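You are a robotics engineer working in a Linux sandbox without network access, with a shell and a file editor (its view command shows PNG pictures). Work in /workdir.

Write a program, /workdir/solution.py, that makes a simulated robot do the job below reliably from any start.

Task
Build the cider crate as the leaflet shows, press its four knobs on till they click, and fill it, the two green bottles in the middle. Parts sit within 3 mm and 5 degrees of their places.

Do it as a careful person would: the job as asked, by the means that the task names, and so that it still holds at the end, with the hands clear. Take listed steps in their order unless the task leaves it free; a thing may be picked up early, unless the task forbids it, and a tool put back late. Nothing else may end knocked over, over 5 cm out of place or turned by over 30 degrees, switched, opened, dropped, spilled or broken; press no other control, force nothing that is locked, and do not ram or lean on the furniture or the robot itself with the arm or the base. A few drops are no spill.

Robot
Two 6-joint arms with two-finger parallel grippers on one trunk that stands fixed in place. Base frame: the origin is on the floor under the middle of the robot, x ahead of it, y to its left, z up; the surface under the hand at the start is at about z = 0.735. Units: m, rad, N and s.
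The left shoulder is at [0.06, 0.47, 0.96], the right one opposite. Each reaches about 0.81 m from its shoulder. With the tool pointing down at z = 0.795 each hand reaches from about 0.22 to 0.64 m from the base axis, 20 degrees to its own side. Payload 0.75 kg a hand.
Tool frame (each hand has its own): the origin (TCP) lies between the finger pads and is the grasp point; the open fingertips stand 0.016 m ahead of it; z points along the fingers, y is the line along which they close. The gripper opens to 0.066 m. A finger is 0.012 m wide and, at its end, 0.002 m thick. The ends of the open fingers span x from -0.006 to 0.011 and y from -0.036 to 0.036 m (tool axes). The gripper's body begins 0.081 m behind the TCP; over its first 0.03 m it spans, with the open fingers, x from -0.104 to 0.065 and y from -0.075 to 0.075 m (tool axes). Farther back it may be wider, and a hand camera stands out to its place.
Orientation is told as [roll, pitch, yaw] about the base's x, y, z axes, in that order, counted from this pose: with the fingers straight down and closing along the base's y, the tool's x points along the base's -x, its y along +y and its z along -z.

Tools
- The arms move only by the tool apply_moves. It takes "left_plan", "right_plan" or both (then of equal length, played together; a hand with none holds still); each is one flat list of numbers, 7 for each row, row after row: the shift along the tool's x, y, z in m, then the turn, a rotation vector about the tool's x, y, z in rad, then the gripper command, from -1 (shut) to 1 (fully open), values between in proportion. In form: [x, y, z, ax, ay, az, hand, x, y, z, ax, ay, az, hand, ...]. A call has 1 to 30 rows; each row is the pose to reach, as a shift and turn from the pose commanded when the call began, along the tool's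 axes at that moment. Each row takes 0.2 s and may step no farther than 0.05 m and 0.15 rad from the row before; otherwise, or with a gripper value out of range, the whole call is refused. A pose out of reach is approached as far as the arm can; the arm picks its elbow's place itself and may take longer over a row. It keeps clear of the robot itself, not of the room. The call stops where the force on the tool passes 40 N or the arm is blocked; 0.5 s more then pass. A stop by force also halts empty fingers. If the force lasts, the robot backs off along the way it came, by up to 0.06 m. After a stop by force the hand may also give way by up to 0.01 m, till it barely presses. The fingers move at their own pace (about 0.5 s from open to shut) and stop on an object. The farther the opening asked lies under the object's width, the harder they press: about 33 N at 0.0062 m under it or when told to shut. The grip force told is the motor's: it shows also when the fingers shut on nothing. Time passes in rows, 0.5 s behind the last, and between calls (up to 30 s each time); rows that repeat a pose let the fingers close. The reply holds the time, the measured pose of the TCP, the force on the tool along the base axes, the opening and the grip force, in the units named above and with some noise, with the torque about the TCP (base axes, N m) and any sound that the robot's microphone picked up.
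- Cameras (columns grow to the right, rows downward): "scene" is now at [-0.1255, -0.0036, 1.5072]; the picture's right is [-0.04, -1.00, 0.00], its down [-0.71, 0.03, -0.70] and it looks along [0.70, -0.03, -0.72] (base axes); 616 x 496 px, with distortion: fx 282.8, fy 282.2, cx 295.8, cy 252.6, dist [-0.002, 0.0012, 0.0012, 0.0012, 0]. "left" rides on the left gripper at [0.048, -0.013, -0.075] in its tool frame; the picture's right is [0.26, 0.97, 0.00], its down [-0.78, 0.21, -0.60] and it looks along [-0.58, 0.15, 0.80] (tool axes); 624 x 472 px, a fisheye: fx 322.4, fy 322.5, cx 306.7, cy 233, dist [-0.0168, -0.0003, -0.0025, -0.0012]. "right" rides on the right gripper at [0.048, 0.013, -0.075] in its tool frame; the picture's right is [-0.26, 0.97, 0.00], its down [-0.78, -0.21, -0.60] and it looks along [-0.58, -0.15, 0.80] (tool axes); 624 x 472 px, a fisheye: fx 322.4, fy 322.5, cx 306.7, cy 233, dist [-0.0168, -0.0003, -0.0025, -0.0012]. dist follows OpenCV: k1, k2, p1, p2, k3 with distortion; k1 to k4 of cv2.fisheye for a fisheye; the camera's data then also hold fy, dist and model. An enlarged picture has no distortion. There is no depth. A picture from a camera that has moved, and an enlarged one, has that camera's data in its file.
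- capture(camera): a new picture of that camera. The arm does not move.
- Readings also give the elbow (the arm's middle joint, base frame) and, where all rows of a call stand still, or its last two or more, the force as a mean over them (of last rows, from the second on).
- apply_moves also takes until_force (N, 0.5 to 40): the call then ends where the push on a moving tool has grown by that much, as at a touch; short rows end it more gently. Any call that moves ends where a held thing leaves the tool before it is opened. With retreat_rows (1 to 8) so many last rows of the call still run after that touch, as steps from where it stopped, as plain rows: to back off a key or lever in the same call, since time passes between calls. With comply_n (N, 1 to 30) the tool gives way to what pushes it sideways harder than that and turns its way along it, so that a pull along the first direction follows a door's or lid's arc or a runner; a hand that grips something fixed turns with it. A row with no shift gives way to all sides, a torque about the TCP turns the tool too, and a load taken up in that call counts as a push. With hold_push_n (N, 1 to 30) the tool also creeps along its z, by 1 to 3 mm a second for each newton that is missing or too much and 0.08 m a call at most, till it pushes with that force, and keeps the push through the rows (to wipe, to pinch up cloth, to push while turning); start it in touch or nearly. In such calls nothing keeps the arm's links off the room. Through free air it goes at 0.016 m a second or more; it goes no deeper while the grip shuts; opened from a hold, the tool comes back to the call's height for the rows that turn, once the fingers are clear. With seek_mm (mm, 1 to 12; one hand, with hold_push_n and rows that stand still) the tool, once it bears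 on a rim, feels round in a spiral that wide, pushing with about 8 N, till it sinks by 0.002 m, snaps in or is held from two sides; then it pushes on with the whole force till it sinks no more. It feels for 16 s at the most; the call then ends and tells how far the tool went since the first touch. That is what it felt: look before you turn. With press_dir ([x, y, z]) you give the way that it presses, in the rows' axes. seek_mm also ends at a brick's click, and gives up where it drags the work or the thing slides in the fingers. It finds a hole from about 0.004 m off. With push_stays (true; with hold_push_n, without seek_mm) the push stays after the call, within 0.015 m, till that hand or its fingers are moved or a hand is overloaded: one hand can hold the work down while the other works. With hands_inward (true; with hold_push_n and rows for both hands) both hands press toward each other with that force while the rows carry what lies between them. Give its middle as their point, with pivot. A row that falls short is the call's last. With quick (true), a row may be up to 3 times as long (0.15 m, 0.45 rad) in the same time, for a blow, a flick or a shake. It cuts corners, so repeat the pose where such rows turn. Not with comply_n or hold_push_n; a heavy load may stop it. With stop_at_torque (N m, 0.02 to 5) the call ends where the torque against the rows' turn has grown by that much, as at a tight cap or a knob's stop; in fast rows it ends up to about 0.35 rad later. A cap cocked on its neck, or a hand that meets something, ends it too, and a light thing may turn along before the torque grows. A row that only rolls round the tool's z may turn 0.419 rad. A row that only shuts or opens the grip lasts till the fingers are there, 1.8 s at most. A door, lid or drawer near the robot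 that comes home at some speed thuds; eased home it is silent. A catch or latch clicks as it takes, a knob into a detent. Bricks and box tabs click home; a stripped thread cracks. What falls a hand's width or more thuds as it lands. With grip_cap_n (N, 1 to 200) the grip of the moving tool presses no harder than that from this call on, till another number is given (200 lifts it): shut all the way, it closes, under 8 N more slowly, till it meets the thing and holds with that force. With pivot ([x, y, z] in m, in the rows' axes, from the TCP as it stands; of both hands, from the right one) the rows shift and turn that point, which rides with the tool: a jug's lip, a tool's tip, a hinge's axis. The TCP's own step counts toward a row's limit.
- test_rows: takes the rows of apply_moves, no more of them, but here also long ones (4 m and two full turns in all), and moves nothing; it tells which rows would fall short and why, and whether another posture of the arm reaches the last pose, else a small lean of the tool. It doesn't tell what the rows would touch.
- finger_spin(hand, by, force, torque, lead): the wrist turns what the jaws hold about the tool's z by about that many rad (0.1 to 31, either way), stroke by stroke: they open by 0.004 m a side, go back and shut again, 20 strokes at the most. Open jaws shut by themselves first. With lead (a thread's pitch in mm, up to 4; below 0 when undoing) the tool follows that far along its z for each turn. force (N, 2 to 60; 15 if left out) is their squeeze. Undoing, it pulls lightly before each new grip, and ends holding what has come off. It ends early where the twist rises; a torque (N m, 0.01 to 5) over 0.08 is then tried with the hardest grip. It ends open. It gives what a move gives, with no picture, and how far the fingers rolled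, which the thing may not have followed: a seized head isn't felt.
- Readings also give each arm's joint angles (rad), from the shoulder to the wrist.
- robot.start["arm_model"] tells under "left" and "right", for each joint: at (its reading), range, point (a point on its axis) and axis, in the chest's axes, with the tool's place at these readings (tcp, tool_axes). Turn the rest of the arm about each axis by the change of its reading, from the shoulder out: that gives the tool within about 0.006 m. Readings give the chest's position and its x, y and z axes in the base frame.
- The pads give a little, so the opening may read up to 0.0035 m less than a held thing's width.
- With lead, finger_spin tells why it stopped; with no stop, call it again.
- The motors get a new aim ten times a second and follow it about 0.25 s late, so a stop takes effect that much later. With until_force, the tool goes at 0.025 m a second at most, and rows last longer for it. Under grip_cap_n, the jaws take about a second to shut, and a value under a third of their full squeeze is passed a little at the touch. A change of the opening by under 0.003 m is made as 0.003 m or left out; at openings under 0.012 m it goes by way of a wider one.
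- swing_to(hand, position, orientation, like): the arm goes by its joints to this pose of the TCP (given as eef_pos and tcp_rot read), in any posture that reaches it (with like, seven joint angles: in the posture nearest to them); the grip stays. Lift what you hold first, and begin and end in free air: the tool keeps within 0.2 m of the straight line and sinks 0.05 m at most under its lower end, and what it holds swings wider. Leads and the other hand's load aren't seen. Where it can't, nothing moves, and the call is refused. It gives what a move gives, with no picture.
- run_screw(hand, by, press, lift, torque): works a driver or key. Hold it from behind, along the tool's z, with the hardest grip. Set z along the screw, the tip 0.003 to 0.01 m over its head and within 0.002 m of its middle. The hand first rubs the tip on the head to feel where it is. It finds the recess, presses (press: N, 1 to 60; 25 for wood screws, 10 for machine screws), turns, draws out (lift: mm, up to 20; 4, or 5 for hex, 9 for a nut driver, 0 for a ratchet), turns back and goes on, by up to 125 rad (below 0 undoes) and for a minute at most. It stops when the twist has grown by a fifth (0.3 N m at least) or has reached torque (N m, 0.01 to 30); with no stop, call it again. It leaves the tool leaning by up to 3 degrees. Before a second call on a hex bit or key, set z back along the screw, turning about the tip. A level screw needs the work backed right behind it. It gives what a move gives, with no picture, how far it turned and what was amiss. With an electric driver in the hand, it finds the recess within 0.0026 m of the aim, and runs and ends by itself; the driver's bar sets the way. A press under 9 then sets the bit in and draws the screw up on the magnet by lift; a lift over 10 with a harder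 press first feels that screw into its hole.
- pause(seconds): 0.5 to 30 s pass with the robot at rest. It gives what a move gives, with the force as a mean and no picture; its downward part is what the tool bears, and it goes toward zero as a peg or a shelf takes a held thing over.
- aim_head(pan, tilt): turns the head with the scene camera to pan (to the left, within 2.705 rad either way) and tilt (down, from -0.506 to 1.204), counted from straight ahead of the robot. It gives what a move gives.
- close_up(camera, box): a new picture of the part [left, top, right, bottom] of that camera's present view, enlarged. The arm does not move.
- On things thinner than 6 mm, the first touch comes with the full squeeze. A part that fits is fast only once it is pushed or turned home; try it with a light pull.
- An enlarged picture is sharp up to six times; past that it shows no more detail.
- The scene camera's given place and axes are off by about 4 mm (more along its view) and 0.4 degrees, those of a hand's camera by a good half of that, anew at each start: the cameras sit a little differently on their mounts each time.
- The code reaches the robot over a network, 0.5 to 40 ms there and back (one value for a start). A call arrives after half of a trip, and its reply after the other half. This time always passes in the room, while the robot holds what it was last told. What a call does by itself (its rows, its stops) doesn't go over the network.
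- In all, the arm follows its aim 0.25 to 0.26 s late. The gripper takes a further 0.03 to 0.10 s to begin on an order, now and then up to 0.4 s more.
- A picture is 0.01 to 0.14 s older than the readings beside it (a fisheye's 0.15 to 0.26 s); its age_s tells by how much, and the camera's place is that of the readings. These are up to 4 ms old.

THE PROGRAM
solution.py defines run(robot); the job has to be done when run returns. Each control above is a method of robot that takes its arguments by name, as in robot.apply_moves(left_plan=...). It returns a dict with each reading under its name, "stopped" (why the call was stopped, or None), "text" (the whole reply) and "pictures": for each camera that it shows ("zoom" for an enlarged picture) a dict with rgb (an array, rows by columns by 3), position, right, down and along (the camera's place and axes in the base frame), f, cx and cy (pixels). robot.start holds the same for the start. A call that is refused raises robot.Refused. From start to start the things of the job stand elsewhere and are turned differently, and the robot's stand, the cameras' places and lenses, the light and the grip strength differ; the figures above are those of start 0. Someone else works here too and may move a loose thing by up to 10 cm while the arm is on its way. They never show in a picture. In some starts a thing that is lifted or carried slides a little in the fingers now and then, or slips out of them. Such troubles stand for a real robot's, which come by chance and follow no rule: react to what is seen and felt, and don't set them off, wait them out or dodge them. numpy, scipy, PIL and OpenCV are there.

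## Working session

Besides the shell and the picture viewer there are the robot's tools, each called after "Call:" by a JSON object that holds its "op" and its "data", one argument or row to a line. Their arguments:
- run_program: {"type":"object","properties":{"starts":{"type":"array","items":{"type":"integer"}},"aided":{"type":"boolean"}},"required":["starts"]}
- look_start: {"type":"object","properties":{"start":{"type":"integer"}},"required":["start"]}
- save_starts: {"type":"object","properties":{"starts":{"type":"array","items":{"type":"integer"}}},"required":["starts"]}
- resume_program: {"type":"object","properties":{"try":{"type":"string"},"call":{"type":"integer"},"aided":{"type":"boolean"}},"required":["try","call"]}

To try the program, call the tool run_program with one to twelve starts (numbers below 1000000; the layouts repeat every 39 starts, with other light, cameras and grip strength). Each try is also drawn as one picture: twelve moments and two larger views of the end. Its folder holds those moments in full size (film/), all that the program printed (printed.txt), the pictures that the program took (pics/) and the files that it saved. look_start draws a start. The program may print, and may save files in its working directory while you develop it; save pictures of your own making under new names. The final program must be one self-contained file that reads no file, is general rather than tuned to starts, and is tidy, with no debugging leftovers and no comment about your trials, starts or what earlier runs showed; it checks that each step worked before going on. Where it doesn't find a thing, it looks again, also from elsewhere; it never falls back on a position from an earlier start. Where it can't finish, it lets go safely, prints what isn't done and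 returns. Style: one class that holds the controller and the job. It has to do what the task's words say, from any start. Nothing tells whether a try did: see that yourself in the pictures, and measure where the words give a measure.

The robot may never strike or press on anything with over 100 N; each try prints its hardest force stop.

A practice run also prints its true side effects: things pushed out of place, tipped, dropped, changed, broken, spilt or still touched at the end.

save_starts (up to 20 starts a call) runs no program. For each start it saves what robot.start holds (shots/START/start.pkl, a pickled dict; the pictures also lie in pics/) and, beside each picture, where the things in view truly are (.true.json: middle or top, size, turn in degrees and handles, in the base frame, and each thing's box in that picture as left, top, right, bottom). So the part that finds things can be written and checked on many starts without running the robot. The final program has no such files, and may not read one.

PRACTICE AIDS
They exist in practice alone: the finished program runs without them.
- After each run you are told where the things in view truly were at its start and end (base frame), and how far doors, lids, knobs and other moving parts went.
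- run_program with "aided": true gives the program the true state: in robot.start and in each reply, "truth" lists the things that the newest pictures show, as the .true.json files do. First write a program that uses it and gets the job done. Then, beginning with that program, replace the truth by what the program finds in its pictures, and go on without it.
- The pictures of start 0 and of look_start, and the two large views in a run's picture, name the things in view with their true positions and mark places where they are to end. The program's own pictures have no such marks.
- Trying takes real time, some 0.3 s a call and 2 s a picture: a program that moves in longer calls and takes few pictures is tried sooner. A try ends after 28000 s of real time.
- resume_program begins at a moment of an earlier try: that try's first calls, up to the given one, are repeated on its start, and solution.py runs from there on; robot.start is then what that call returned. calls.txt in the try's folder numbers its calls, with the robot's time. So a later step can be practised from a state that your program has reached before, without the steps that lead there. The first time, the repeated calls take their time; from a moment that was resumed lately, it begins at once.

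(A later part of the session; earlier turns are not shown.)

Call:
{"op": "run_program", "data": {
  "starts": [149,152,153,155,156,157,158,161,172,185,186,190],
  "aided": true
}}

```text
start 149: the program ran to its end; ended at 1277 s after 830 calls; force stops 0; side effects: none; picture: runs/039_start149/film.png
truly, at the start (base frame, m): crate floor middle [0.528, 0.022, 0.785], turned -104.0 degrees; short slat middle [0.523, 0.2, 0.744], turned -4.0 degrees; long slat middle [0.402, 0.325, 0.744], turned -91.0 degrees; short slat middle [0.58, 0.25, 0.744], turned 1.0 degrees; long slat middle [0.315, 0.348, 0.744], turned 104.0 degrees; short slat middle [0.686, 0.36, 0.744], turned -61.0 degrees; long slat middle [0.291, -0.007, 0.744], turned 91.0 degrees; short slat middle [0.518, 0.47, 0.744], turned -108.0 degrees; long slat middle [0.365, 0.04, 0.744], turned -87.0 degrees; cross divider middle [0.34, -0.18, 0.773], turned 0.0 degrees; cross divider middle [0.34, -0.23, 0.773], turned 0.0 degrees; stubby cider bottle middle [0.466, -0.189, 0.82], turned -105.0 degrees; stubby apple juice bottle middle [0.491, -0.298, 0.82], turned -171.0 degrees; stubby cider bottle middle [0.475, -0.387, 0.82], turned -46.0 degrees; stubby cider bottle middle [0.567, -0.212, 0.82], turned 50.0 degrees; stubby apple juice bottle middle [0.679, -0.316, 0.82], turned 93.0 degrees
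truly, at the end (base frame, m): crate floor middle [0.443, -0.617, 0.785], turned 179.0 degrees; short slat middle [0.554, -0.619, 0.758], turned 89.0 degrees; long slat middle [0.443, -0.693, 0.812], turned 179.0 degrees; short slat middle [0.334, -0.616, 0.758], turned 89.0 degrees; long slat middle [0.445, -0.541, 0.812], turned -1.0 degrees; short slat middle [0.554, -0.619, 0.794], turned 89.0 degrees; long slat middle [0.443, -0.693, 0.776], turned -1.0 degrees; short slat middle [0.334, -0.616, 0.794], turned -91.0 degrees; long slat middle [0.444, -0.541, 0.776], turned 179.0 degrees; cross divider middle [0.409, -0.616, 0.779], turned -89.0 degrees; cross divider middle [0.478, -0.617, 0.779], turned -91.0 degrees; stubby cider bottle middle [0.511, -0.652, 0.834], turned -106.0 degrees; stubby apple juice bottle middle [0.443, -0.651, 0.834], turned -172.0 degrees; stubby cider bottle middle [0.514, -0.584, 0.834], turned -47.0 degrees; stubby cider bottle middle [0.375, -0.65, 0.834], turned 49.0 degrees; stubby apple juice bottle middle [0.444, -0.583, 0.834], turned 47.0 degrees
The crate is built, its knobs have clicked and it is filled.
real 1825 s, in calls 1581 s; open sites 0

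start 152: the program ran to its end; ended at 2171 s after 1417 calls; force stops 0; side effects: none; picture: runs/039_start152/film.png
truly, at the start (base frame, m): crate floor middle [0.552, 0.129, 0.785], turned -92.0 degrees; short slat middle [0.676, 0.305, 0.744], turned 2.0 degrees; long slat middle [0.348, 0.424, 0.744], turned -85.0 degrees; short slat middle [0.587, 0.361, 0.744], turned 0.0 degrees; long slat middle [0.416, 0.428, 0.744], turned -95.0 degrees; short slat middle [0.645, 0.425, 0.744], turned -4.0 degrees; long slat middle [0.327, 0.138, 0.744], turned -98.0 degrees; short slat middle [0.669, 0.533, 0.744], turned -170.0 degrees; long slat middle [0.419, 0.117, 0.744], turned -84.0 degrees; cross divider middle [0.39, -0.08, 0.773], turned 0.0 degrees; cross divider middle [0.39, -0.13, 0.773], turned 0.0 degrees; stubby cider bottle middle [0.501, -0.1, 0.82], turned -81.0 degrees; stubby apple juice bottle middle [0.546, -0.189, 0.82], turned -95.0 degrees; stubby cider bottle middle [0.506, -0.319, 0.82], turned -156.0 degrees; stubby cider bottle middle [0.623, -0.081, 0.82], turned -72.0 degrees; stubby apple juice bottle middle [0.657, -0.199, 0.82], turned -149.0 degrees
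truly, at the end (base frame, m): crate floor middle [0.382, 0.151, 0.785], turned -91.0 degrees; short slat middle [0.385, 0.26, 0.794], turned -1.0 degrees; long slat middle [0.306, 0.152, 0.812], turned 88.0 degrees; short slat middle [0.385, 0.26, 0.758], turned -1.0 degrees; long slat middle [0.459, 0.149, 0.776], turned -91.0 degrees; short slat middle [0.379, 0.041, 0.758], turned -1.0 degrees; long slat middle [0.459, 0.148, 0.812], turned 89.0 degrees; short slat middle [0.379, 0.04, 0.794], turned 179.0 degrees; long slat middle [0.305, 0.152, 0.776], turned -91.0 degrees; cross divider middle [0.381, 0.116, 0.779], turned -5.0 degrees; cross divider middle [0.383, 0.185, 0.779], turned 0.0 degrees; stubby cider bottle middle [0.417, 0.217, 0.834], turned 8.0 degrees; stubby apple juice bottle middle [0.415, 0.149, 0.834], turned -111.0 degrees; stubby cider bottle middle [0.349, 0.22, 0.834], turned -67.0 degrees; stubby cider bottle middle [0.345, 0.084, 0.834], turned 2.0 degrees; stubby apple juice bottle middle [0.349, 0.15, 0.834], turned 74.0 degrees
Looking anew: a long is not where it was
Looking anew: a bottle is not where it was
Looking anew: the left arm fell short
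Looking anew: the left arm has no way to [0.3 0.6 1. ]
Looking anew: the left arm has no way to [0.3 0.6 1. ]
Looking anew: the left arm has no way to [0.3 0.6 1. ]
Looking anew: the left arm has no way to [0.3 0.6 1. ]
Stopped: it takes too many moves. Knobs not pressed home: 0. Not in place: nothing
real 3370 s, in calls 2902 s; open sites 0

start 153: the program ran to its end; ended at 1381 s after 973 calls; force stops 0; side effects: none; picture: runs/039_start153/film.png
truly, at the start (base frame, m): crate floor middle [0.511, 0.08, 0.785], turned -82.0 degrees; short slat middle [0.52, 0.25, 0.744], turned 0.0 degrees; long slat middle [0.287, 0.33, 0.744], turned 93.0 degrees; short slat middle [0.549, 0.304, 0.744], turned 175.0 degrees; long slat middle [0.452, 0.487, 0.744], turned -174.0 degrees; short slat middle [0.47, 0.376, 0.744], turned -2.0 degrees; long slat middle [0.315, 0.057, 0.744], turned -90.0 degrees; short slat middle [0.535, 0.429, 0.744], turned 4.0 degrees; long slat middle [0.374, 0.039, 0.744], turned -88.0 degrees; cross divider middle [0.34, -0.13, 0.773], turned 0.0 degrees; cross divider middle [0.34, -0.18, 0.773], turned 0.0 degrees; stubby cider bottle middle [0.505, -0.156, 0.82], turned -90.0 degrees; stubby apple juice bottle middle [0.492, -0.233, 0.82], turned -92.0 degrees; stubby cider bottle middle [0.466, -0.336, 0.82], turned -42.0 degrees; stubby cider bottle middle [0.6, -0.153, 0.82], turned 145.0 degrees; stubby apple juice bottle middle [0.661, -0.247, 0.82], turned -43.0 degrees
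truly, at the end (base frame, m): crate floor middle [0.366, 0.042, 0.785], turned -1.0 degrees; short slat middle [0.256, 0.044, 0.794], turned -91.0 degrees; long slat middle [0.367, 0.118, 0.812], turned 179.0 degrees; short slat middle [0.477, 0.038, 0.794], turned 89.0 degrees; long slat middle [0.368, 0.118, 0.776], turned 179.0 degrees; short slat middle [0.477, 0.039, 0.758], turned 89.0 degrees; long slat middle [0.364, -0.035, 0.776], turned 179.0 degrees; short slat middle [0.256, 0.045, 0.758], turned -92.0 degrees; long slat middle [0.365, -0.035, 0.812], turned -1.0 degrees; cross divider middle [0.4, 0.041, 0.779], turned 86.0 degrees; cross divider middle [0.332, 0.042, 0.779], turned 89.0 degrees; stubby cider bottle middle [0.3, 0.076, 0.834], turned -32.0 degrees; stubby apple juice bottle middle [0.366, 0.077, 0.834], turned -5.0 degrees; stubby cider bottle middle [0.435, 0.075, 0.834], turned 76.0 degrees; stubby cider bottle middle [0.296, 0.01, 0.834], turned 159.0 degrees; stubby apple juice bottle middle [0.366, 0.007, 0.834], turned -45.0 degrees
Looking anew: a long is not where it was
Looking anew: a bottle is not where it was
The crate is built, its knobs have clicked and it is filled.
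real 2055 s, in calls 1777 s; open sites 0

start 155: the program ran to its end; ended at 1188 s after 775 calls; force stops 0; side effects: none; picture: runs/039_start155/film.png
truly, at the start (base frame, m): crate floor middle [0.513, 0.047, 0.785], turned -92.0 degrees; short slat middle [0.621, 0.252, 0.744], turned -15.0 degrees; long slat middle [0.525, 0.445, 0.744], turned -1.0 degrees; short slat middle [0.383, 0.313, 0.744], turned 77.0 degrees; long slat middle [0.312, 0.42, 0.744], turned -93.0 degrees; short slat middle [0.52, 0.312, 0.744], turned 0.0 degrees; long slat middle [0.282, -0.023, 0.744], turned -99.0 degrees; short slat middle [0.566, 0.393, 0.744], turned -1.0 degrees; long slat middle [0.369, 0.079, 0.744], turned -96.0 degrees; cross divider middle [0.34, -0.18, 0.773], turned 0.0 degrees; cross divider middle [0.34, -0.23, 0.773], turned 0.0 degrees; stubby cider bottle middle [0.5, -0.213, 0.82], turned -100.0 degrees; stubby apple juice bottle middle [0.537, -0.301, 0.82], turned -101.0 degrees; stubby cider bottle middle [0.48, -0.391, 0.82], turned -100.0 degrees; stubby cider bottle middle [0.592, -0.215, 0.82], turned -93.0 degrees; stubby apple juice bottle middle [0.693, -0.314, 0.82], turned 44.0 degrees
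truly, at the end (base frame, m): crate floor middle [0.368, 0.029, 0.785], turned 0.0 degrees; short slat middle [0.478, 0.029, 0.794], turned -90.0 degrees; long slat middle [0.369, 0.105, 0.776], turned 0.0 degrees; short slat middle [0.479, 0.029, 0.758], turned -90.0 degrees; long slat middle [0.369, 0.105, 0.812], turned 0.0 degrees; short slat middle [0.258, 0.03, 0.794], turned -90.0 degrees; long slat middle [0.368, -0.047, 0.776], turned 180.0 degrees; short slat middle [0.259, 0.03, 0.758], turned -90.0 degrees; long slat middle [0.367, -0.047, 0.812], turned 180.0 degrees; cross divider middle [0.403, 0.029, 0.779], turned 89.0 degrees; cross divider middle [0.334, 0.029, 0.779], turned 90.0 degrees; stubby cider bottle middle [0.436, -0.005, 0.834], turned -56.0 degrees; stubby apple juice bottle middle [0.368, 0.062, 0.834], turned -25.0 degrees; stubby cider bottle middle [0.302, 0.062, 0.834], turned -101.0 degrees; stubby cider bottle middle [0.301, -0.004, 0.834], turned -109.0 degrees; stubby apple juice bottle middle [0.37, -0.005, 0.834], turned 134.0 degrees
Looking anew: a long is not where it was
The crate is built, its knobs have clicked and it is filled.
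real 1750 s, in calls 1537 s; open sites 0

start 156: the program ran to its end; ended at 848 s after 431 calls; force stops 2, the hardest at 46 N; side effects: porch crate base is still touched; porch crate side1 is still touched; picture: runs/039_start156/film.png
truly, at the start (base frame, m): crate floor middle [0.517, 0.026, 0.785], turned -96.0 degrees; short slat middle [0.532, 0.208, 0.744], turned 0.0 degrees; long slat middle [0.273, 0.27, 0.744], turned -93.0 degrees; short slat middle [0.516, 0.261, 0.744], turned 1.0 degrees; long slat middle [0.351, 0.31, 0.744], turned 105.0 degrees; short slat middle [0.52, 0.312, 0.744], turned 0.0 degrees; long slat middle [0.277, -0.005, 0.744], turned -88.0 degrees; short slat middle [0.598, 0.43, 0.744], turned -78.0 degrees; long slat middle [0.374, 0.042, 0.744], turned -86.0 degrees; cross divider middle [0.34, -0.18, 0.773], turned 0.0 degrees; cross divider middle [0.34, -0.23, 0.773], turned 0.0 degrees; stubby cider bottle middle [0.464, -0.201, 0.82], turned -102.0 degrees; stubby apple juice bottle middle [0.512, -0.296, 0.82], turned -77.0 degrees; stubby cider bottle middle [0.471, -0.39, 0.82], turned 147.0 degrees; stubby cider bottle middle [0.581, -0.191, 0.82], turned -66.0 degrees; stubby apple juice bottle middle [0.608, -0.301, 0.82], turned 98.0 degrees
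truly, at the end (base frame, m): crate floor middle [0.325, 0.587, 0.785], turned -30.0 degrees; short slat middle [0.532, 0.208, 0.744], turned 0.0 degrees; long slat middle [0.273, 0.27, 0.744], turned -93.0 degrees; short slat middle [0.568, 0.282, 0.744], turned -4.0 degrees; long slat middle [0.363, 0.653, 0.776], turned 150.0 degrees; short slat middle [0.229, 0.641, 0.758], turned -120.0 degrees; long slat middle [0.392, -0.523, 0.744], turned -180.0 degrees; short slat middle [0.421, 0.533, 0.758], turned -120.0 degrees; long slat middle [0.591, -0.521, 0.744], turned -150.0 degrees; cross divider middle [0.296, 0.604, 0.779], turned 60.0 degrees; cross divider middle [0.355, 0.57, 0.779], turned 60.0 degrees; stubby cider bottle middle [0.464, -0.201, 0.82], turned -102.0 degrees; stubby apple juice bottle middle [0.512, -0.296, 0.82], turned -77.0 degrees; stubby cider bottle middle [0.471, -0.39, 0.82], turned 147.0 degrees; stubby cider bottle middle [0.581, -0.191, 0.82], turned -66.0 degrees; stubby apple juice bottle middle [0.608, -0.301, 0.82], turned 98.0 degrees
Looking anew: a long is not where it was
Looking anew: the left arm was stopped: stopped in row 9 (left hand): the held thing left the tool; the commanded pose is now the measured one
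Looking anew: the left arm was stopped: stopped in row 13 (left hand): the held thing left the tool; the commanded pose is now the measured one
Looking anew: a short is not where it was
Looking anew: a short is not where it was
Looking anew: a crate is not where it was
Looking anew: the crate is not to be seen
Looking anew: the crate is not to be seen
Looking anew: the crate is not to be seen
Looking anew: the crate is not to be seen
Looking anew: the crate is not to be seen
Stopped: the crate is not to be seen. Knobs not pressed home: 0. Not in place: 4 x long, 2 x short, 4 x knob, 6 x bottle
real 1443 s, in calls 1013 s; open sites 16

start 157: the program ran to its end; ended at 1345 s after 910 calls; force stops 0; side effects: none; picture: runs/039_start157/film.png
truly, at the start (base frame, m): crate floor middle [0.498, 0.023, 0.785], turned 96.0 degrees; short slat middle [0.528, 0.204, 0.744], turned -4.0 degrees; long slat middle [0.293, 0.274, 0.744], turned -88.0 degrees; short slat middle [0.517, 0.269, 0.744], turned 4.0 degrees; long slat middle [0.464, 0.45, 0.744], turned -9.0 degrees; short slat middle [0.52, 0.312, 0.744], turned 0.0 degrees; long slat middle [0.292, -0.007, 0.744], turned 101.0 degrees; short slat middle [0.66, 0.362, 0.744], turned 6.0 degrees; long slat middle [0.36, 0.041, 0.744], turned -93.0 degrees; cross divider middle [0.34, -0.18, 0.773], turned 0.0 degrees; cross divider middle [0.34, -0.23, 0.773], turned 0.0 degrees; stubby cider bottle middle [0.484, -0.182, 0.82], turned -87.0 degrees; stubby apple juice bottle middle [0.477, -0.29, 0.82], turned -100.0 degrees; stubby cider bottle middle [0.492, -0.38, 0.82], turned -96.0 degrees; stubby cider bottle middle [0.588, -0.185, 0.82], turned -53.0 degrees; stubby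 apple juice bottle middle [0.64, -0.3, 0.82], turned -129.0 degrees
truly, at the end (base frame, m): crate floor middle [0.372, 0.028, 0.785], turned -180.0 degrees; short slat middle [0.262, 0.027, 0.758], turned -90.0 degrees; long slat middle [0.372, 0.104, 0.812], turned 0.0 degrees; short slat middle [0.482, 0.028, 0.758], turned -90.0 degrees; long slat middle [0.372, 0.104, 0.776], turned 0.0 degrees; short slat middle [0.262, 0.026, 0.794], turned -90.0 degrees; long slat middle [0.373, -0.048, 0.812], turned -180.0 degrees; short slat middle [0.483, 0.028, 0.794], turned -90.0 degrees; long slat middle [0.373, -0.049, 0.776], turned -180.0 degrees; cross divider middle [0.338, 0.028, 0.779], turned 89.0 degrees; cross divider middle [0.407, 0.028, 0.779], turned 91.0 degrees; stubby cider bottle middle [0.44, 0.062, 0.834], turned -14.0 degrees; stubby apple juice bottle middle [0.371, 0.062, 0.834], turned -25.0 degrees; stubby cider bottle middle [0.441, -0.006, 0.834], turned -96.0 degrees; stubby cider bottle middle [0.302, -0.007, 0.834], turned -102.0 degrees; stubby apple juice bottle middle [0.369, -0.008, 0.834], turned -131.0 degrees
Looking anew: a long is not where it was
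Looking anew: a knob does not click
The crate is built, its knobs have clicked and it is filled.
real 1987 s, in calls 1744 s; open sites 0

start 158: the program ran to its end; ended at 1627 s after 1125 calls; force stops 0; side effects: none; picture: runs/039_start158/film.png
truly, at the start (base frame, m): crate floor middle [0.491, -0.045, 0.785], turned -91.0 degrees; short slat middle [0.541, 0.12, 0.744], turned 2.0 degrees; long slat middle [0.288, 0.284, 0.744], turned -94.0 degrees; short slat middle [0.523, 0.198, 0.744], turned 4.0 degrees; long slat middle [0.366, 0.268, 0.744], turned -94.0 degrees; short slat middle [0.592, 0.27, 0.744], turned -5.0 degrees; long slat middle [0.304, -0.005, 0.744], turned -90.0 degrees; short slat middle [0.528, 0.358, 0.744], turned -25.0 degrees; long slat middle [0.348, -0.017, 0.744], turned -89.0 degrees; cross divider middle [0.34, -0.23, 0.773], turned 0.0 degrees; cross divider middle [0.34, -0.28, 0.773], turned 0.0 degrees; stubby cider bottle middle [0.497, -0.232, 0.82], turned -83.0 degrees; stubby apple juice bottle middle [0.484, -0.319, 0.82], turned 44.0 degrees; stubby cider bottle middle [0.374, -0.448, 0.82], turned -59.0 degrees; stubby cider bottle middle [0.597, -0.252, 0.82], turned 174.0 degrees; stubby apple juice bottle middle [0.57, -0.345, 0.82], turned -90.0 degrees
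truly, at the end (base frame, m): crate floor middle [0.334, 0.005, 0.785], turned -92.0 degrees; short slat middle [0.33, -0.105, 0.794], turned -2.0 degrees; long slat middle [0.41, 0.002, 0.812], turned 88.0 degrees; short slat middle [0.338, 0.115, 0.794], turned -2.0 degrees; long slat middle [0.257, 0.008, 0.776], turned -92.0 degrees; short slat middle [0.33, -0.105, 0.758], turned -2.0 degrees; long slat middle [0.41, 0.002, 0.776], turned -92.0 degrees; short slat middle [0.338, 0.115, 0.758], turned -2.0 degrees; long slat middle [0.257, 0.007, 0.812], turned -92.0 degrees; cross divider middle [0.333, -0.029, 0.779], turned -3.0 degrees; cross divider middle [0.335, 0.038, 0.779], turned -2.0 degrees; stubby cider bottle middle [0.371, 0.072, 0.834], turned 120.0 degrees; stubby apple juice bottle middle [0.368, 0.001, 0.834], turned 87.0 degrees; stubby cider bottle middle [0.302, 0.075, 0.834], turned 104.0 degrees; stubby cider bottle middle [0.365, -0.065, 0.834], turned -98.0 degrees; stubby apple juice bottle middle [0.3, 0.007, 0.834], turned -32.0 degrees
Looking anew: the left arm fell short
Looking anew: the left arm fell short
Looking anew: the left arm fell short
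Looking anew: the left arm has no way to [0.3 0.6 1. ]
The crate is built, its knobs have clicked and it is filled.
real 2511 s, in calls 2288 s; open sites 0

start 161: the program ran to its end; ended at 1320 s after 873 calls; force stops 0; side effects: none; picture: runs/039_start161/film.png
truly, at the start (base frame, m): crate floor middle [0.532, -0.004, 0.785], turned -92.0 degrees; short slat middle [0.564, 0.469, 0.744], turned -147.0 degrees; long slat middle [0.331, 0.321, 0.744], turned 88.0 degrees; short slat middle [0.561, 0.232, 0.744], turned -155.0 degrees; long slat middle [0.429, 0.271, 0.744], turned -87.0 degrees; short slat middle [0.569, 0.311, 0.744], turned -1.0 degrees; long slat middle [0.326, 0.023, 0.744], turned -94.0 degrees; short slat middle [0.577, 0.376, 0.744], turned 2.0 degrees; long slat middle [0.398, -0.004, 0.744], turned -88.0 degrees; cross divider middle [0.39, -0.18, 0.773], turned 0.0 degrees; cross divider middle [0.39, -0.23, 0.773], turned 0.0 degrees; stubby cider bottle middle [0.542, -0.192, 0.82], turned -80.0 degrees; stubby apple juice bottle middle [0.488, -0.303, 0.82], turned -76.0 degrees; stubby cider bottle middle [0.437, -0.401, 0.82], turned 150.0 degrees; stubby cider bottle middle [0.72, -0.282, 0.82], turned -63.0 degrees; stubby apple juice bottle middle [0.631, -0.232, 0.82], turned -79.0 degrees
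truly, at the end (base frame, m): crate floor middle [0.48, -0.571, 0.785], turned -150.0 degrees; short slat middle [0.386, -0.627, 0.758], turned -60.0 degrees; long slat middle [0.441, -0.505, 0.812], turned 30.0 degrees; short slat middle [0.576, -0.515, 0.758], turned -59.0 degrees; long slat middle [0.519, -0.636, 0.812], turned -150.0 degrees; short slat middle [0.575, -0.516, 0.794], turned 120.0 degrees; long slat middle [0.442, -0.505, 0.776], turned -150.0 degrees; short slat middle [0.385, -0.626, 0.794], turned 121.0 degrees; long slat middle [0.519, -0.636, 0.776], turned -150.0 degrees; cross divider middle [0.451, -0.588, 0.779], turned -60.0 degrees; cross divider middle [0.509, -0.554, 0.779], turned -59.0 degrees; stubby cider bottle middle [0.522, -0.507, 0.834], turned -49.0 degrees; stubby apple juice bottle middle [0.498, -0.6, 0.834], turned -45.0 degrees; stubby cider bottle middle [0.557, -0.566, 0.834], turned 180.0 degrees; stubby cider bottle middle [0.404, -0.576, 0.834], turned -60.0 degrees; stubby apple juice bottle middle [0.463, -0.543, 0.834], turned -139.0 degrees
The crate is built, its knobs have clicked and it is filled.
real 2024 s, in calls 1747 s; open sites 0

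start 172: the program ran to its end; ended at 1556 s after 1027 calls; force stops 0; side effects: none; picture: runs/039_start172/film.png
truly, at the start (base frame, m): crate floor middle [0.538, 0.098, 0.785], turned -84.0 degrees; short slat middle [0.566, 0.28, 0.744], turned 11.0 degrees; long slat middle [0.315, 0.407, 0.744], turned -90.0 degrees; short slat middle [0.548, 0.345, 0.744], turned -7.0 degrees; long slat middle [0.388, 0.418, 0.744], turned -86.0 degrees; short slat middle [0.579, 0.397, 0.744], turned 2.0 degrees; long slat middle [0.271, 0.095, 0.744], turned -84.0 degrees; short slat middle [0.507, 0.576, 0.744], turned 43.0 degrees; long slat middle [0.396, 0.089, 0.744], turned -86.0 degrees; cross divider middle [0.34, -0.08, 0.773], turned 0.0 degrees; cross divider middle [0.34, -0.13, 0.773], turned 0.0 degrees; stubby cider bottle middle [0.477, -0.09, 0.82], turned -83.0 degrees; stubby apple juice bottle middle [0.48, -0.198, 0.82], turned -112.0 degrees; stubby cider bottle middle [0.465, -0.286, 0.82], turned -100.0 degrees; stubby cider bottle middle [0.583, -0.096, 0.82], turned -73.0 degrees; stubby apple juice bottle middle [0.602, -0.21, 0.82], turned -90.0 degrees
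truly, at the end (base frame, m): crate floor middle [0.365, 0.084, 0.785], turned -2.0 degrees; short slat middle [0.475, 0.08, 0.794], turned -92.0 degrees; long slat middle [0.362, 0.007, 0.812], turned 178.0 degrees; short slat middle [0.475, 0.08, 0.758], turned 88.0 degrees; long slat middle [0.363, 0.008, 0.776], turned -2.0 degrees; short slat middle [0.255, 0.087, 0.794], turned -92.0 degrees; long slat middle [0.367, 0.16, 0.812], turned -2.0 degrees; short slat middle [0.255, 0.087, 0.758], turned -92.0 degrees; long slat middle [0.367, 0.16, 0.776], turned 178.0 degrees; cross divider middle [0.399, 0.083, 0.779], turned 88.0 degrees; cross divider middle [0.331, 0.085, 0.779], turned 88.0 degrees; stubby cider bottle middle [0.431, 0.049, 0.834], turned 4.0 degrees; stubby apple juice bottle middle [0.365, 0.118, 0.834], turned -39.0 degrees; stubby cider bottle middle [0.434, 0.115, 0.834], turned 32.0 degrees; stubby cider bottle middle [0.297, 0.12, 0.834], turned 2.0 degrees; stubby apple juice bottle middle [0.363, 0.049, 0.834], turned -93.0 degrees
Looking anew: the left arm was stopped: stopped in row 8 (left hand): the held thing left the tool; the commanded pose is now the measured one
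Looking anew: the left arm was stopped: stopped in row 7 (left hand): the held thing left the tool; the commanded pose is now the measured one
Looking anew: a long does not go down
Looking anew: the left arm was stopped: stopped in row 6 (left hand): the held thing left the tool; the commanded pose is now the measured one
The crate is built, its knobs have clicked and it is filled.
real 2265 s, in calls 1905 s; open sites 0

start 185: the program ran to its end; ended at 1396 s after 932 calls; force stops 0; side effects: none; picture: runs/039_start185/film.png
truly, at the start (base frame, m): crate floor middle [0.504, -0.018, 0.785], turned -89.0 degrees; short slat middle [0.536, 0.184, 0.744], turned 16.0 degrees; long slat middle [0.272, 0.304, 0.744], turned -84.0 degrees; short slat middle [0.484, 0.258, 0.744], turned 1.0 degrees; long slat middle [0.332, 0.322, 0.744], turned -87.0 degrees; short slat middle [0.569, 0.327, 0.744], turned -15.0 degrees; long slat middle [0.278, 0.014, 0.744], turned -81.0 degrees; short slat middle [0.472, 0.387, 0.744], turned 180.0 degrees; long slat middle [0.379, 0.024, 0.744], turned -88.0 degrees; cross divider middle [0.34, -0.18, 0.773], turned 0.0 degrees; cross divider middle [0.34, -0.23, 0.773], turned 0.0 degrees; stubby cider bottle middle [0.48, -0.202, 0.82], turned 173.0 degrees; stubby apple juice bottle middle [0.489, -0.286, 0.82], turned -109.0 degrees; stubby cider bottle middle [0.429, -0.404, 0.82], turned -14.0 degrees; stubby cider bottle middle [0.686, -0.31, 0.82], turned 32.0 degrees; stubby apple juice bottle middle [0.596, -0.268, 0.82], turned -107.0 degrees
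truly, at the end (base frame, m): crate floor middle [0.335, -0.012, 0.785], turned 90.0 degrees; short slat middle [0.335, -0.122, 0.758], turned 0.0 degrees; long slat middle [0.412, -0.011, 0.812], turned 90.0 degrees; short slat middle [0.335, 0.098, 0.794], turned 1.0 degrees; long slat middle [0.26, -0.013, 0.812], turned -90.0 degrees; short slat middle [0.335, 0.098, 0.758], turned -179.0 degrees; long slat middle [0.259, -0.012, 0.776], turned -90.0 degrees; short slat middle [0.335, -0.122, 0.794], turned 0.0 degrees; long slat middle [0.412, -0.011, 0.776], turned -90.0 degrees; cross divider middle [0.335, -0.046, 0.779], turned 1.0 degrees; cross divider middle [0.336, 0.022, 0.779], turned 1.0 degrees; stubby cider bottle middle [0.301, 0.055, 0.834], turned -122.0 degrees; stubby apple juice bottle middle [0.371, -0.012, 0.834], turned -16.0 degrees; stubby cider bottle middle [0.369, -0.08, 0.834], turned -59.0 degrees; stubby cider bottle middle [0.302, -0.081, 0.834], turned 31.0 degrees; stubby apple juice bottle middle [0.302, -0.011, 0.834], turned -125.0 degrees
Looking anew: a long is not where it was
Looking anew: there is no way to bring a short to its place
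Looking anew: the right arm was stopped: stopped in row 6 (right hand): the held thing left the tool; the commanded pose is now the measured one
The crate is built, its knobs have clicked and it is filled.
real 2069 s, in calls 1828 s; open sites 0

start 186: the program ran to its end; ended at 1361 s after 876 calls; force stops 0; side effects: none; picture: runs/039_start186/film.png
truly, at the start (base frame, m): crate floor middle [0.53, 0.11, 0.785], turned -84.0 degrees; short slat middle [0.493, 0.284, 0.744], turned 8.0 degrees; long slat middle [0.26, 0.384, 0.744], turned -90.0 degrees; short slat middle [0.524, 0.355, 0.744], turned -175.0 degrees; long slat middle [0.359, 0.391, 0.744], turned -86.0 degrees; short slat middle [0.453, 0.505, 0.744], turned -105.0 degrees; long slat middle [0.306, 0.249, 0.744], turned -89.0 degrees; short slat middle [0.548, 0.553, 0.744], turned -91.0 degrees; long slat middle [0.356, 0.108, 0.744], turned -86.0 degrees; cross divider middle [0.34, -0.08, 0.773], turned 0.0 degrees; cross divider middle [0.34, -0.13, 0.773], turned 0.0 degrees; stubby cider bottle middle [0.453, -0.086, 0.82], turned -95.0 degrees; stubby apple juice bottle middle [0.469, -0.199, 0.82], turned -95.0 degrees; stubby cider bottle middle [0.497, -0.308, 0.82], turned -91.0 degrees; stubby cider bottle middle [0.57, -0.096, 0.82], turned -29.0 degrees; stubby apple juice bottle middle [0.65, -0.193, 0.82], turned -102.0 degrees
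truly, at the end (base frame, m): crate floor middle [0.375, 0.08, 0.785], turned -2.0 degrees; short slat middle [0.485, 0.075, 0.758], turned 88.0 degrees; long slat middle [0.378, 0.155, 0.812], turned -2.0 degrees; short slat middle [0.265, 0.083, 0.758], turned 88.0 degrees; long slat middle [0.373, 0.003, 0.776], turned -2.0 degrees; short slat middle [0.265, 0.084, 0.794], turned 88.0 degrees; long slat middle [0.378, 0.155, 0.776], turned -2.0 degrees; short slat middle [0.485, 0.076, 0.794], turned 88.0 degrees; long slat middle [0.372, 0.003, 0.812], turned 178.0 degrees; cross divider middle [0.41, 0.078, 0.779], turned 88.0 degrees; cross divider middle [0.341, 0.08, 0.779], turned 88.0 degrees; stubby cider bottle middle [0.443, 0.042, 0.834], turned -7.0 degrees; stubby apple juice bottle middle [0.376, 0.112, 0.834], turned -22.0 degrees; stubby cider bottle middle [0.445, 0.111, 0.834], turned 22.0 degrees; stubby cider bottle middle [0.306, 0.049, 0.834], turned -61.0 degrees; stubby apple juice bottle middle [0.374, 0.044, 0.834], turned -29.0 degrees
Looking anew: a long is not where it was
The crate is built, its knobs have clicked and it is filled.
real 2120 s, in calls 1741 s; open sites 0

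start 190: the program ran to its end; ended at 2120 s after 1415 calls; force stops 0; side effects: none; picture: runs/039_start190/film.png
truly, at the start (base frame, m): crate floor middle [0.613, 0.122, 0.785], turned -1.0 degrees; short slat middle [0.636, 0.247, 0.744], turned 0.0 degrees; long slat middle [0.4, 0.374, 0.744], turned -91.0 degrees; short slat middle [0.628, 0.314, 0.744], turned -1.0 degrees; long slat middle [0.45, 0.381, 0.744], turned -95.0 degrees; short slat middle [0.639, 0.466, 0.744], turned 58.0 degrees; long slat middle [0.385, 0.09, 0.744], turned -95.0 degrees; short slat middle [0.536, 0.432, 0.744], turned -102.0 degrees; long slat middle [0.445, 0.054, 0.744], turned -92.0 degrees; cross divider middle [0.44, -0.13, 0.773], turned 0.0 degrees; cross divider middle [0.44, -0.18, 0.773], turned 0.0 degrees; stubby cider bottle middle [0.568, -0.149, 0.82], turned -106.0 degrees; stubby apple juice bottle middle [0.574, -0.255, 0.82], turned -90.0 degrees; stubby cider bottle middle [0.59, -0.374, 0.82], turned -87.0 degrees; stubby cider bottle middle [0.661, -0.103, 0.82], turned -110.0 degrees; stubby apple juice bottle middle [0.755, -0.252, 0.82], turned -125.0 degrees
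truly, at the end (base frame, m): crate floor middle [0.461, 0.137, 0.785], turned -1.0 degrees; short slat middle [0.35, 0.139, 0.758], turned -91.0 degrees; long slat middle [0.459, 0.061, 0.812], turned -1.0 degrees; short slat middle [0.571, 0.135, 0.794], turned -91.0 degrees; long slat middle [0.461, 0.214, 0.812], turned -1.0 degrees; short slat middle [0.35, 0.139, 0.794], turned -91.0 degrees; long slat middle [0.46, 0.061, 0.776], turned -1.0 degrees; short slat middle [0.571, 0.135, 0.758], turned 89.0 degrees; long slat middle [0.462, 0.214, 0.776], turned -1.0 degrees; cross divider middle [0.427, 0.138, 0.779], turned 93.0 degrees; cross divider middle [0.495, 0.137, 0.779], turned 90.0 degrees; stubby cider bottle middle [0.529, 0.102, 0.834], turned 15.0 degrees; stubby apple juice bottle middle [0.461, 0.17, 0.834], turned -92.0 degrees; stubby cider bottle middle [0.529, 0.169, 0.834], turned -88.0 degrees; stubby cider bottle middle [0.393, 0.103, 0.834], turned 9.0 degrees; stubby apple juice bottle middle [0.461, 0.102, 0.834], turned 23.0 degrees
Looking anew: the left arm was stopped: stopped in row 6 (left hand): the held thing left the tool; the commanded pose is now the measured one
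Looking anew: the left arm was stopped: stopped in row 5 (left hand): the held thing left the tool; the commanded pose is now the measured one
Looking anew: the left arm was stopped: stopped in row 6 (left hand): the held thing left the tool; the commanded pose is now the measured one
The crate is built, its knobs have clicked and it is filled.
real 3293 s, in calls 2804 s; open sites 0
```

```bash
cd /workdir; ls; ls runs | tail -30
```

```text
dev
lay
mont.py
pics
runs
shots
solution.py
src
start0
sv
v
037_start124
037_start126
037_start128
037_start129
037_start130
037_start131
038_start132
038_start133
038_start134
038_start136
038_start137
038_start138
038_start141
038_start142
038_start143
038_start145
038_start146
038_start147
039_start149
039_start152
039_start153
039_start155
039_start156
039_start157
039_start158
039_start161
039_start172
039_start185
039_start186
039_start190
```

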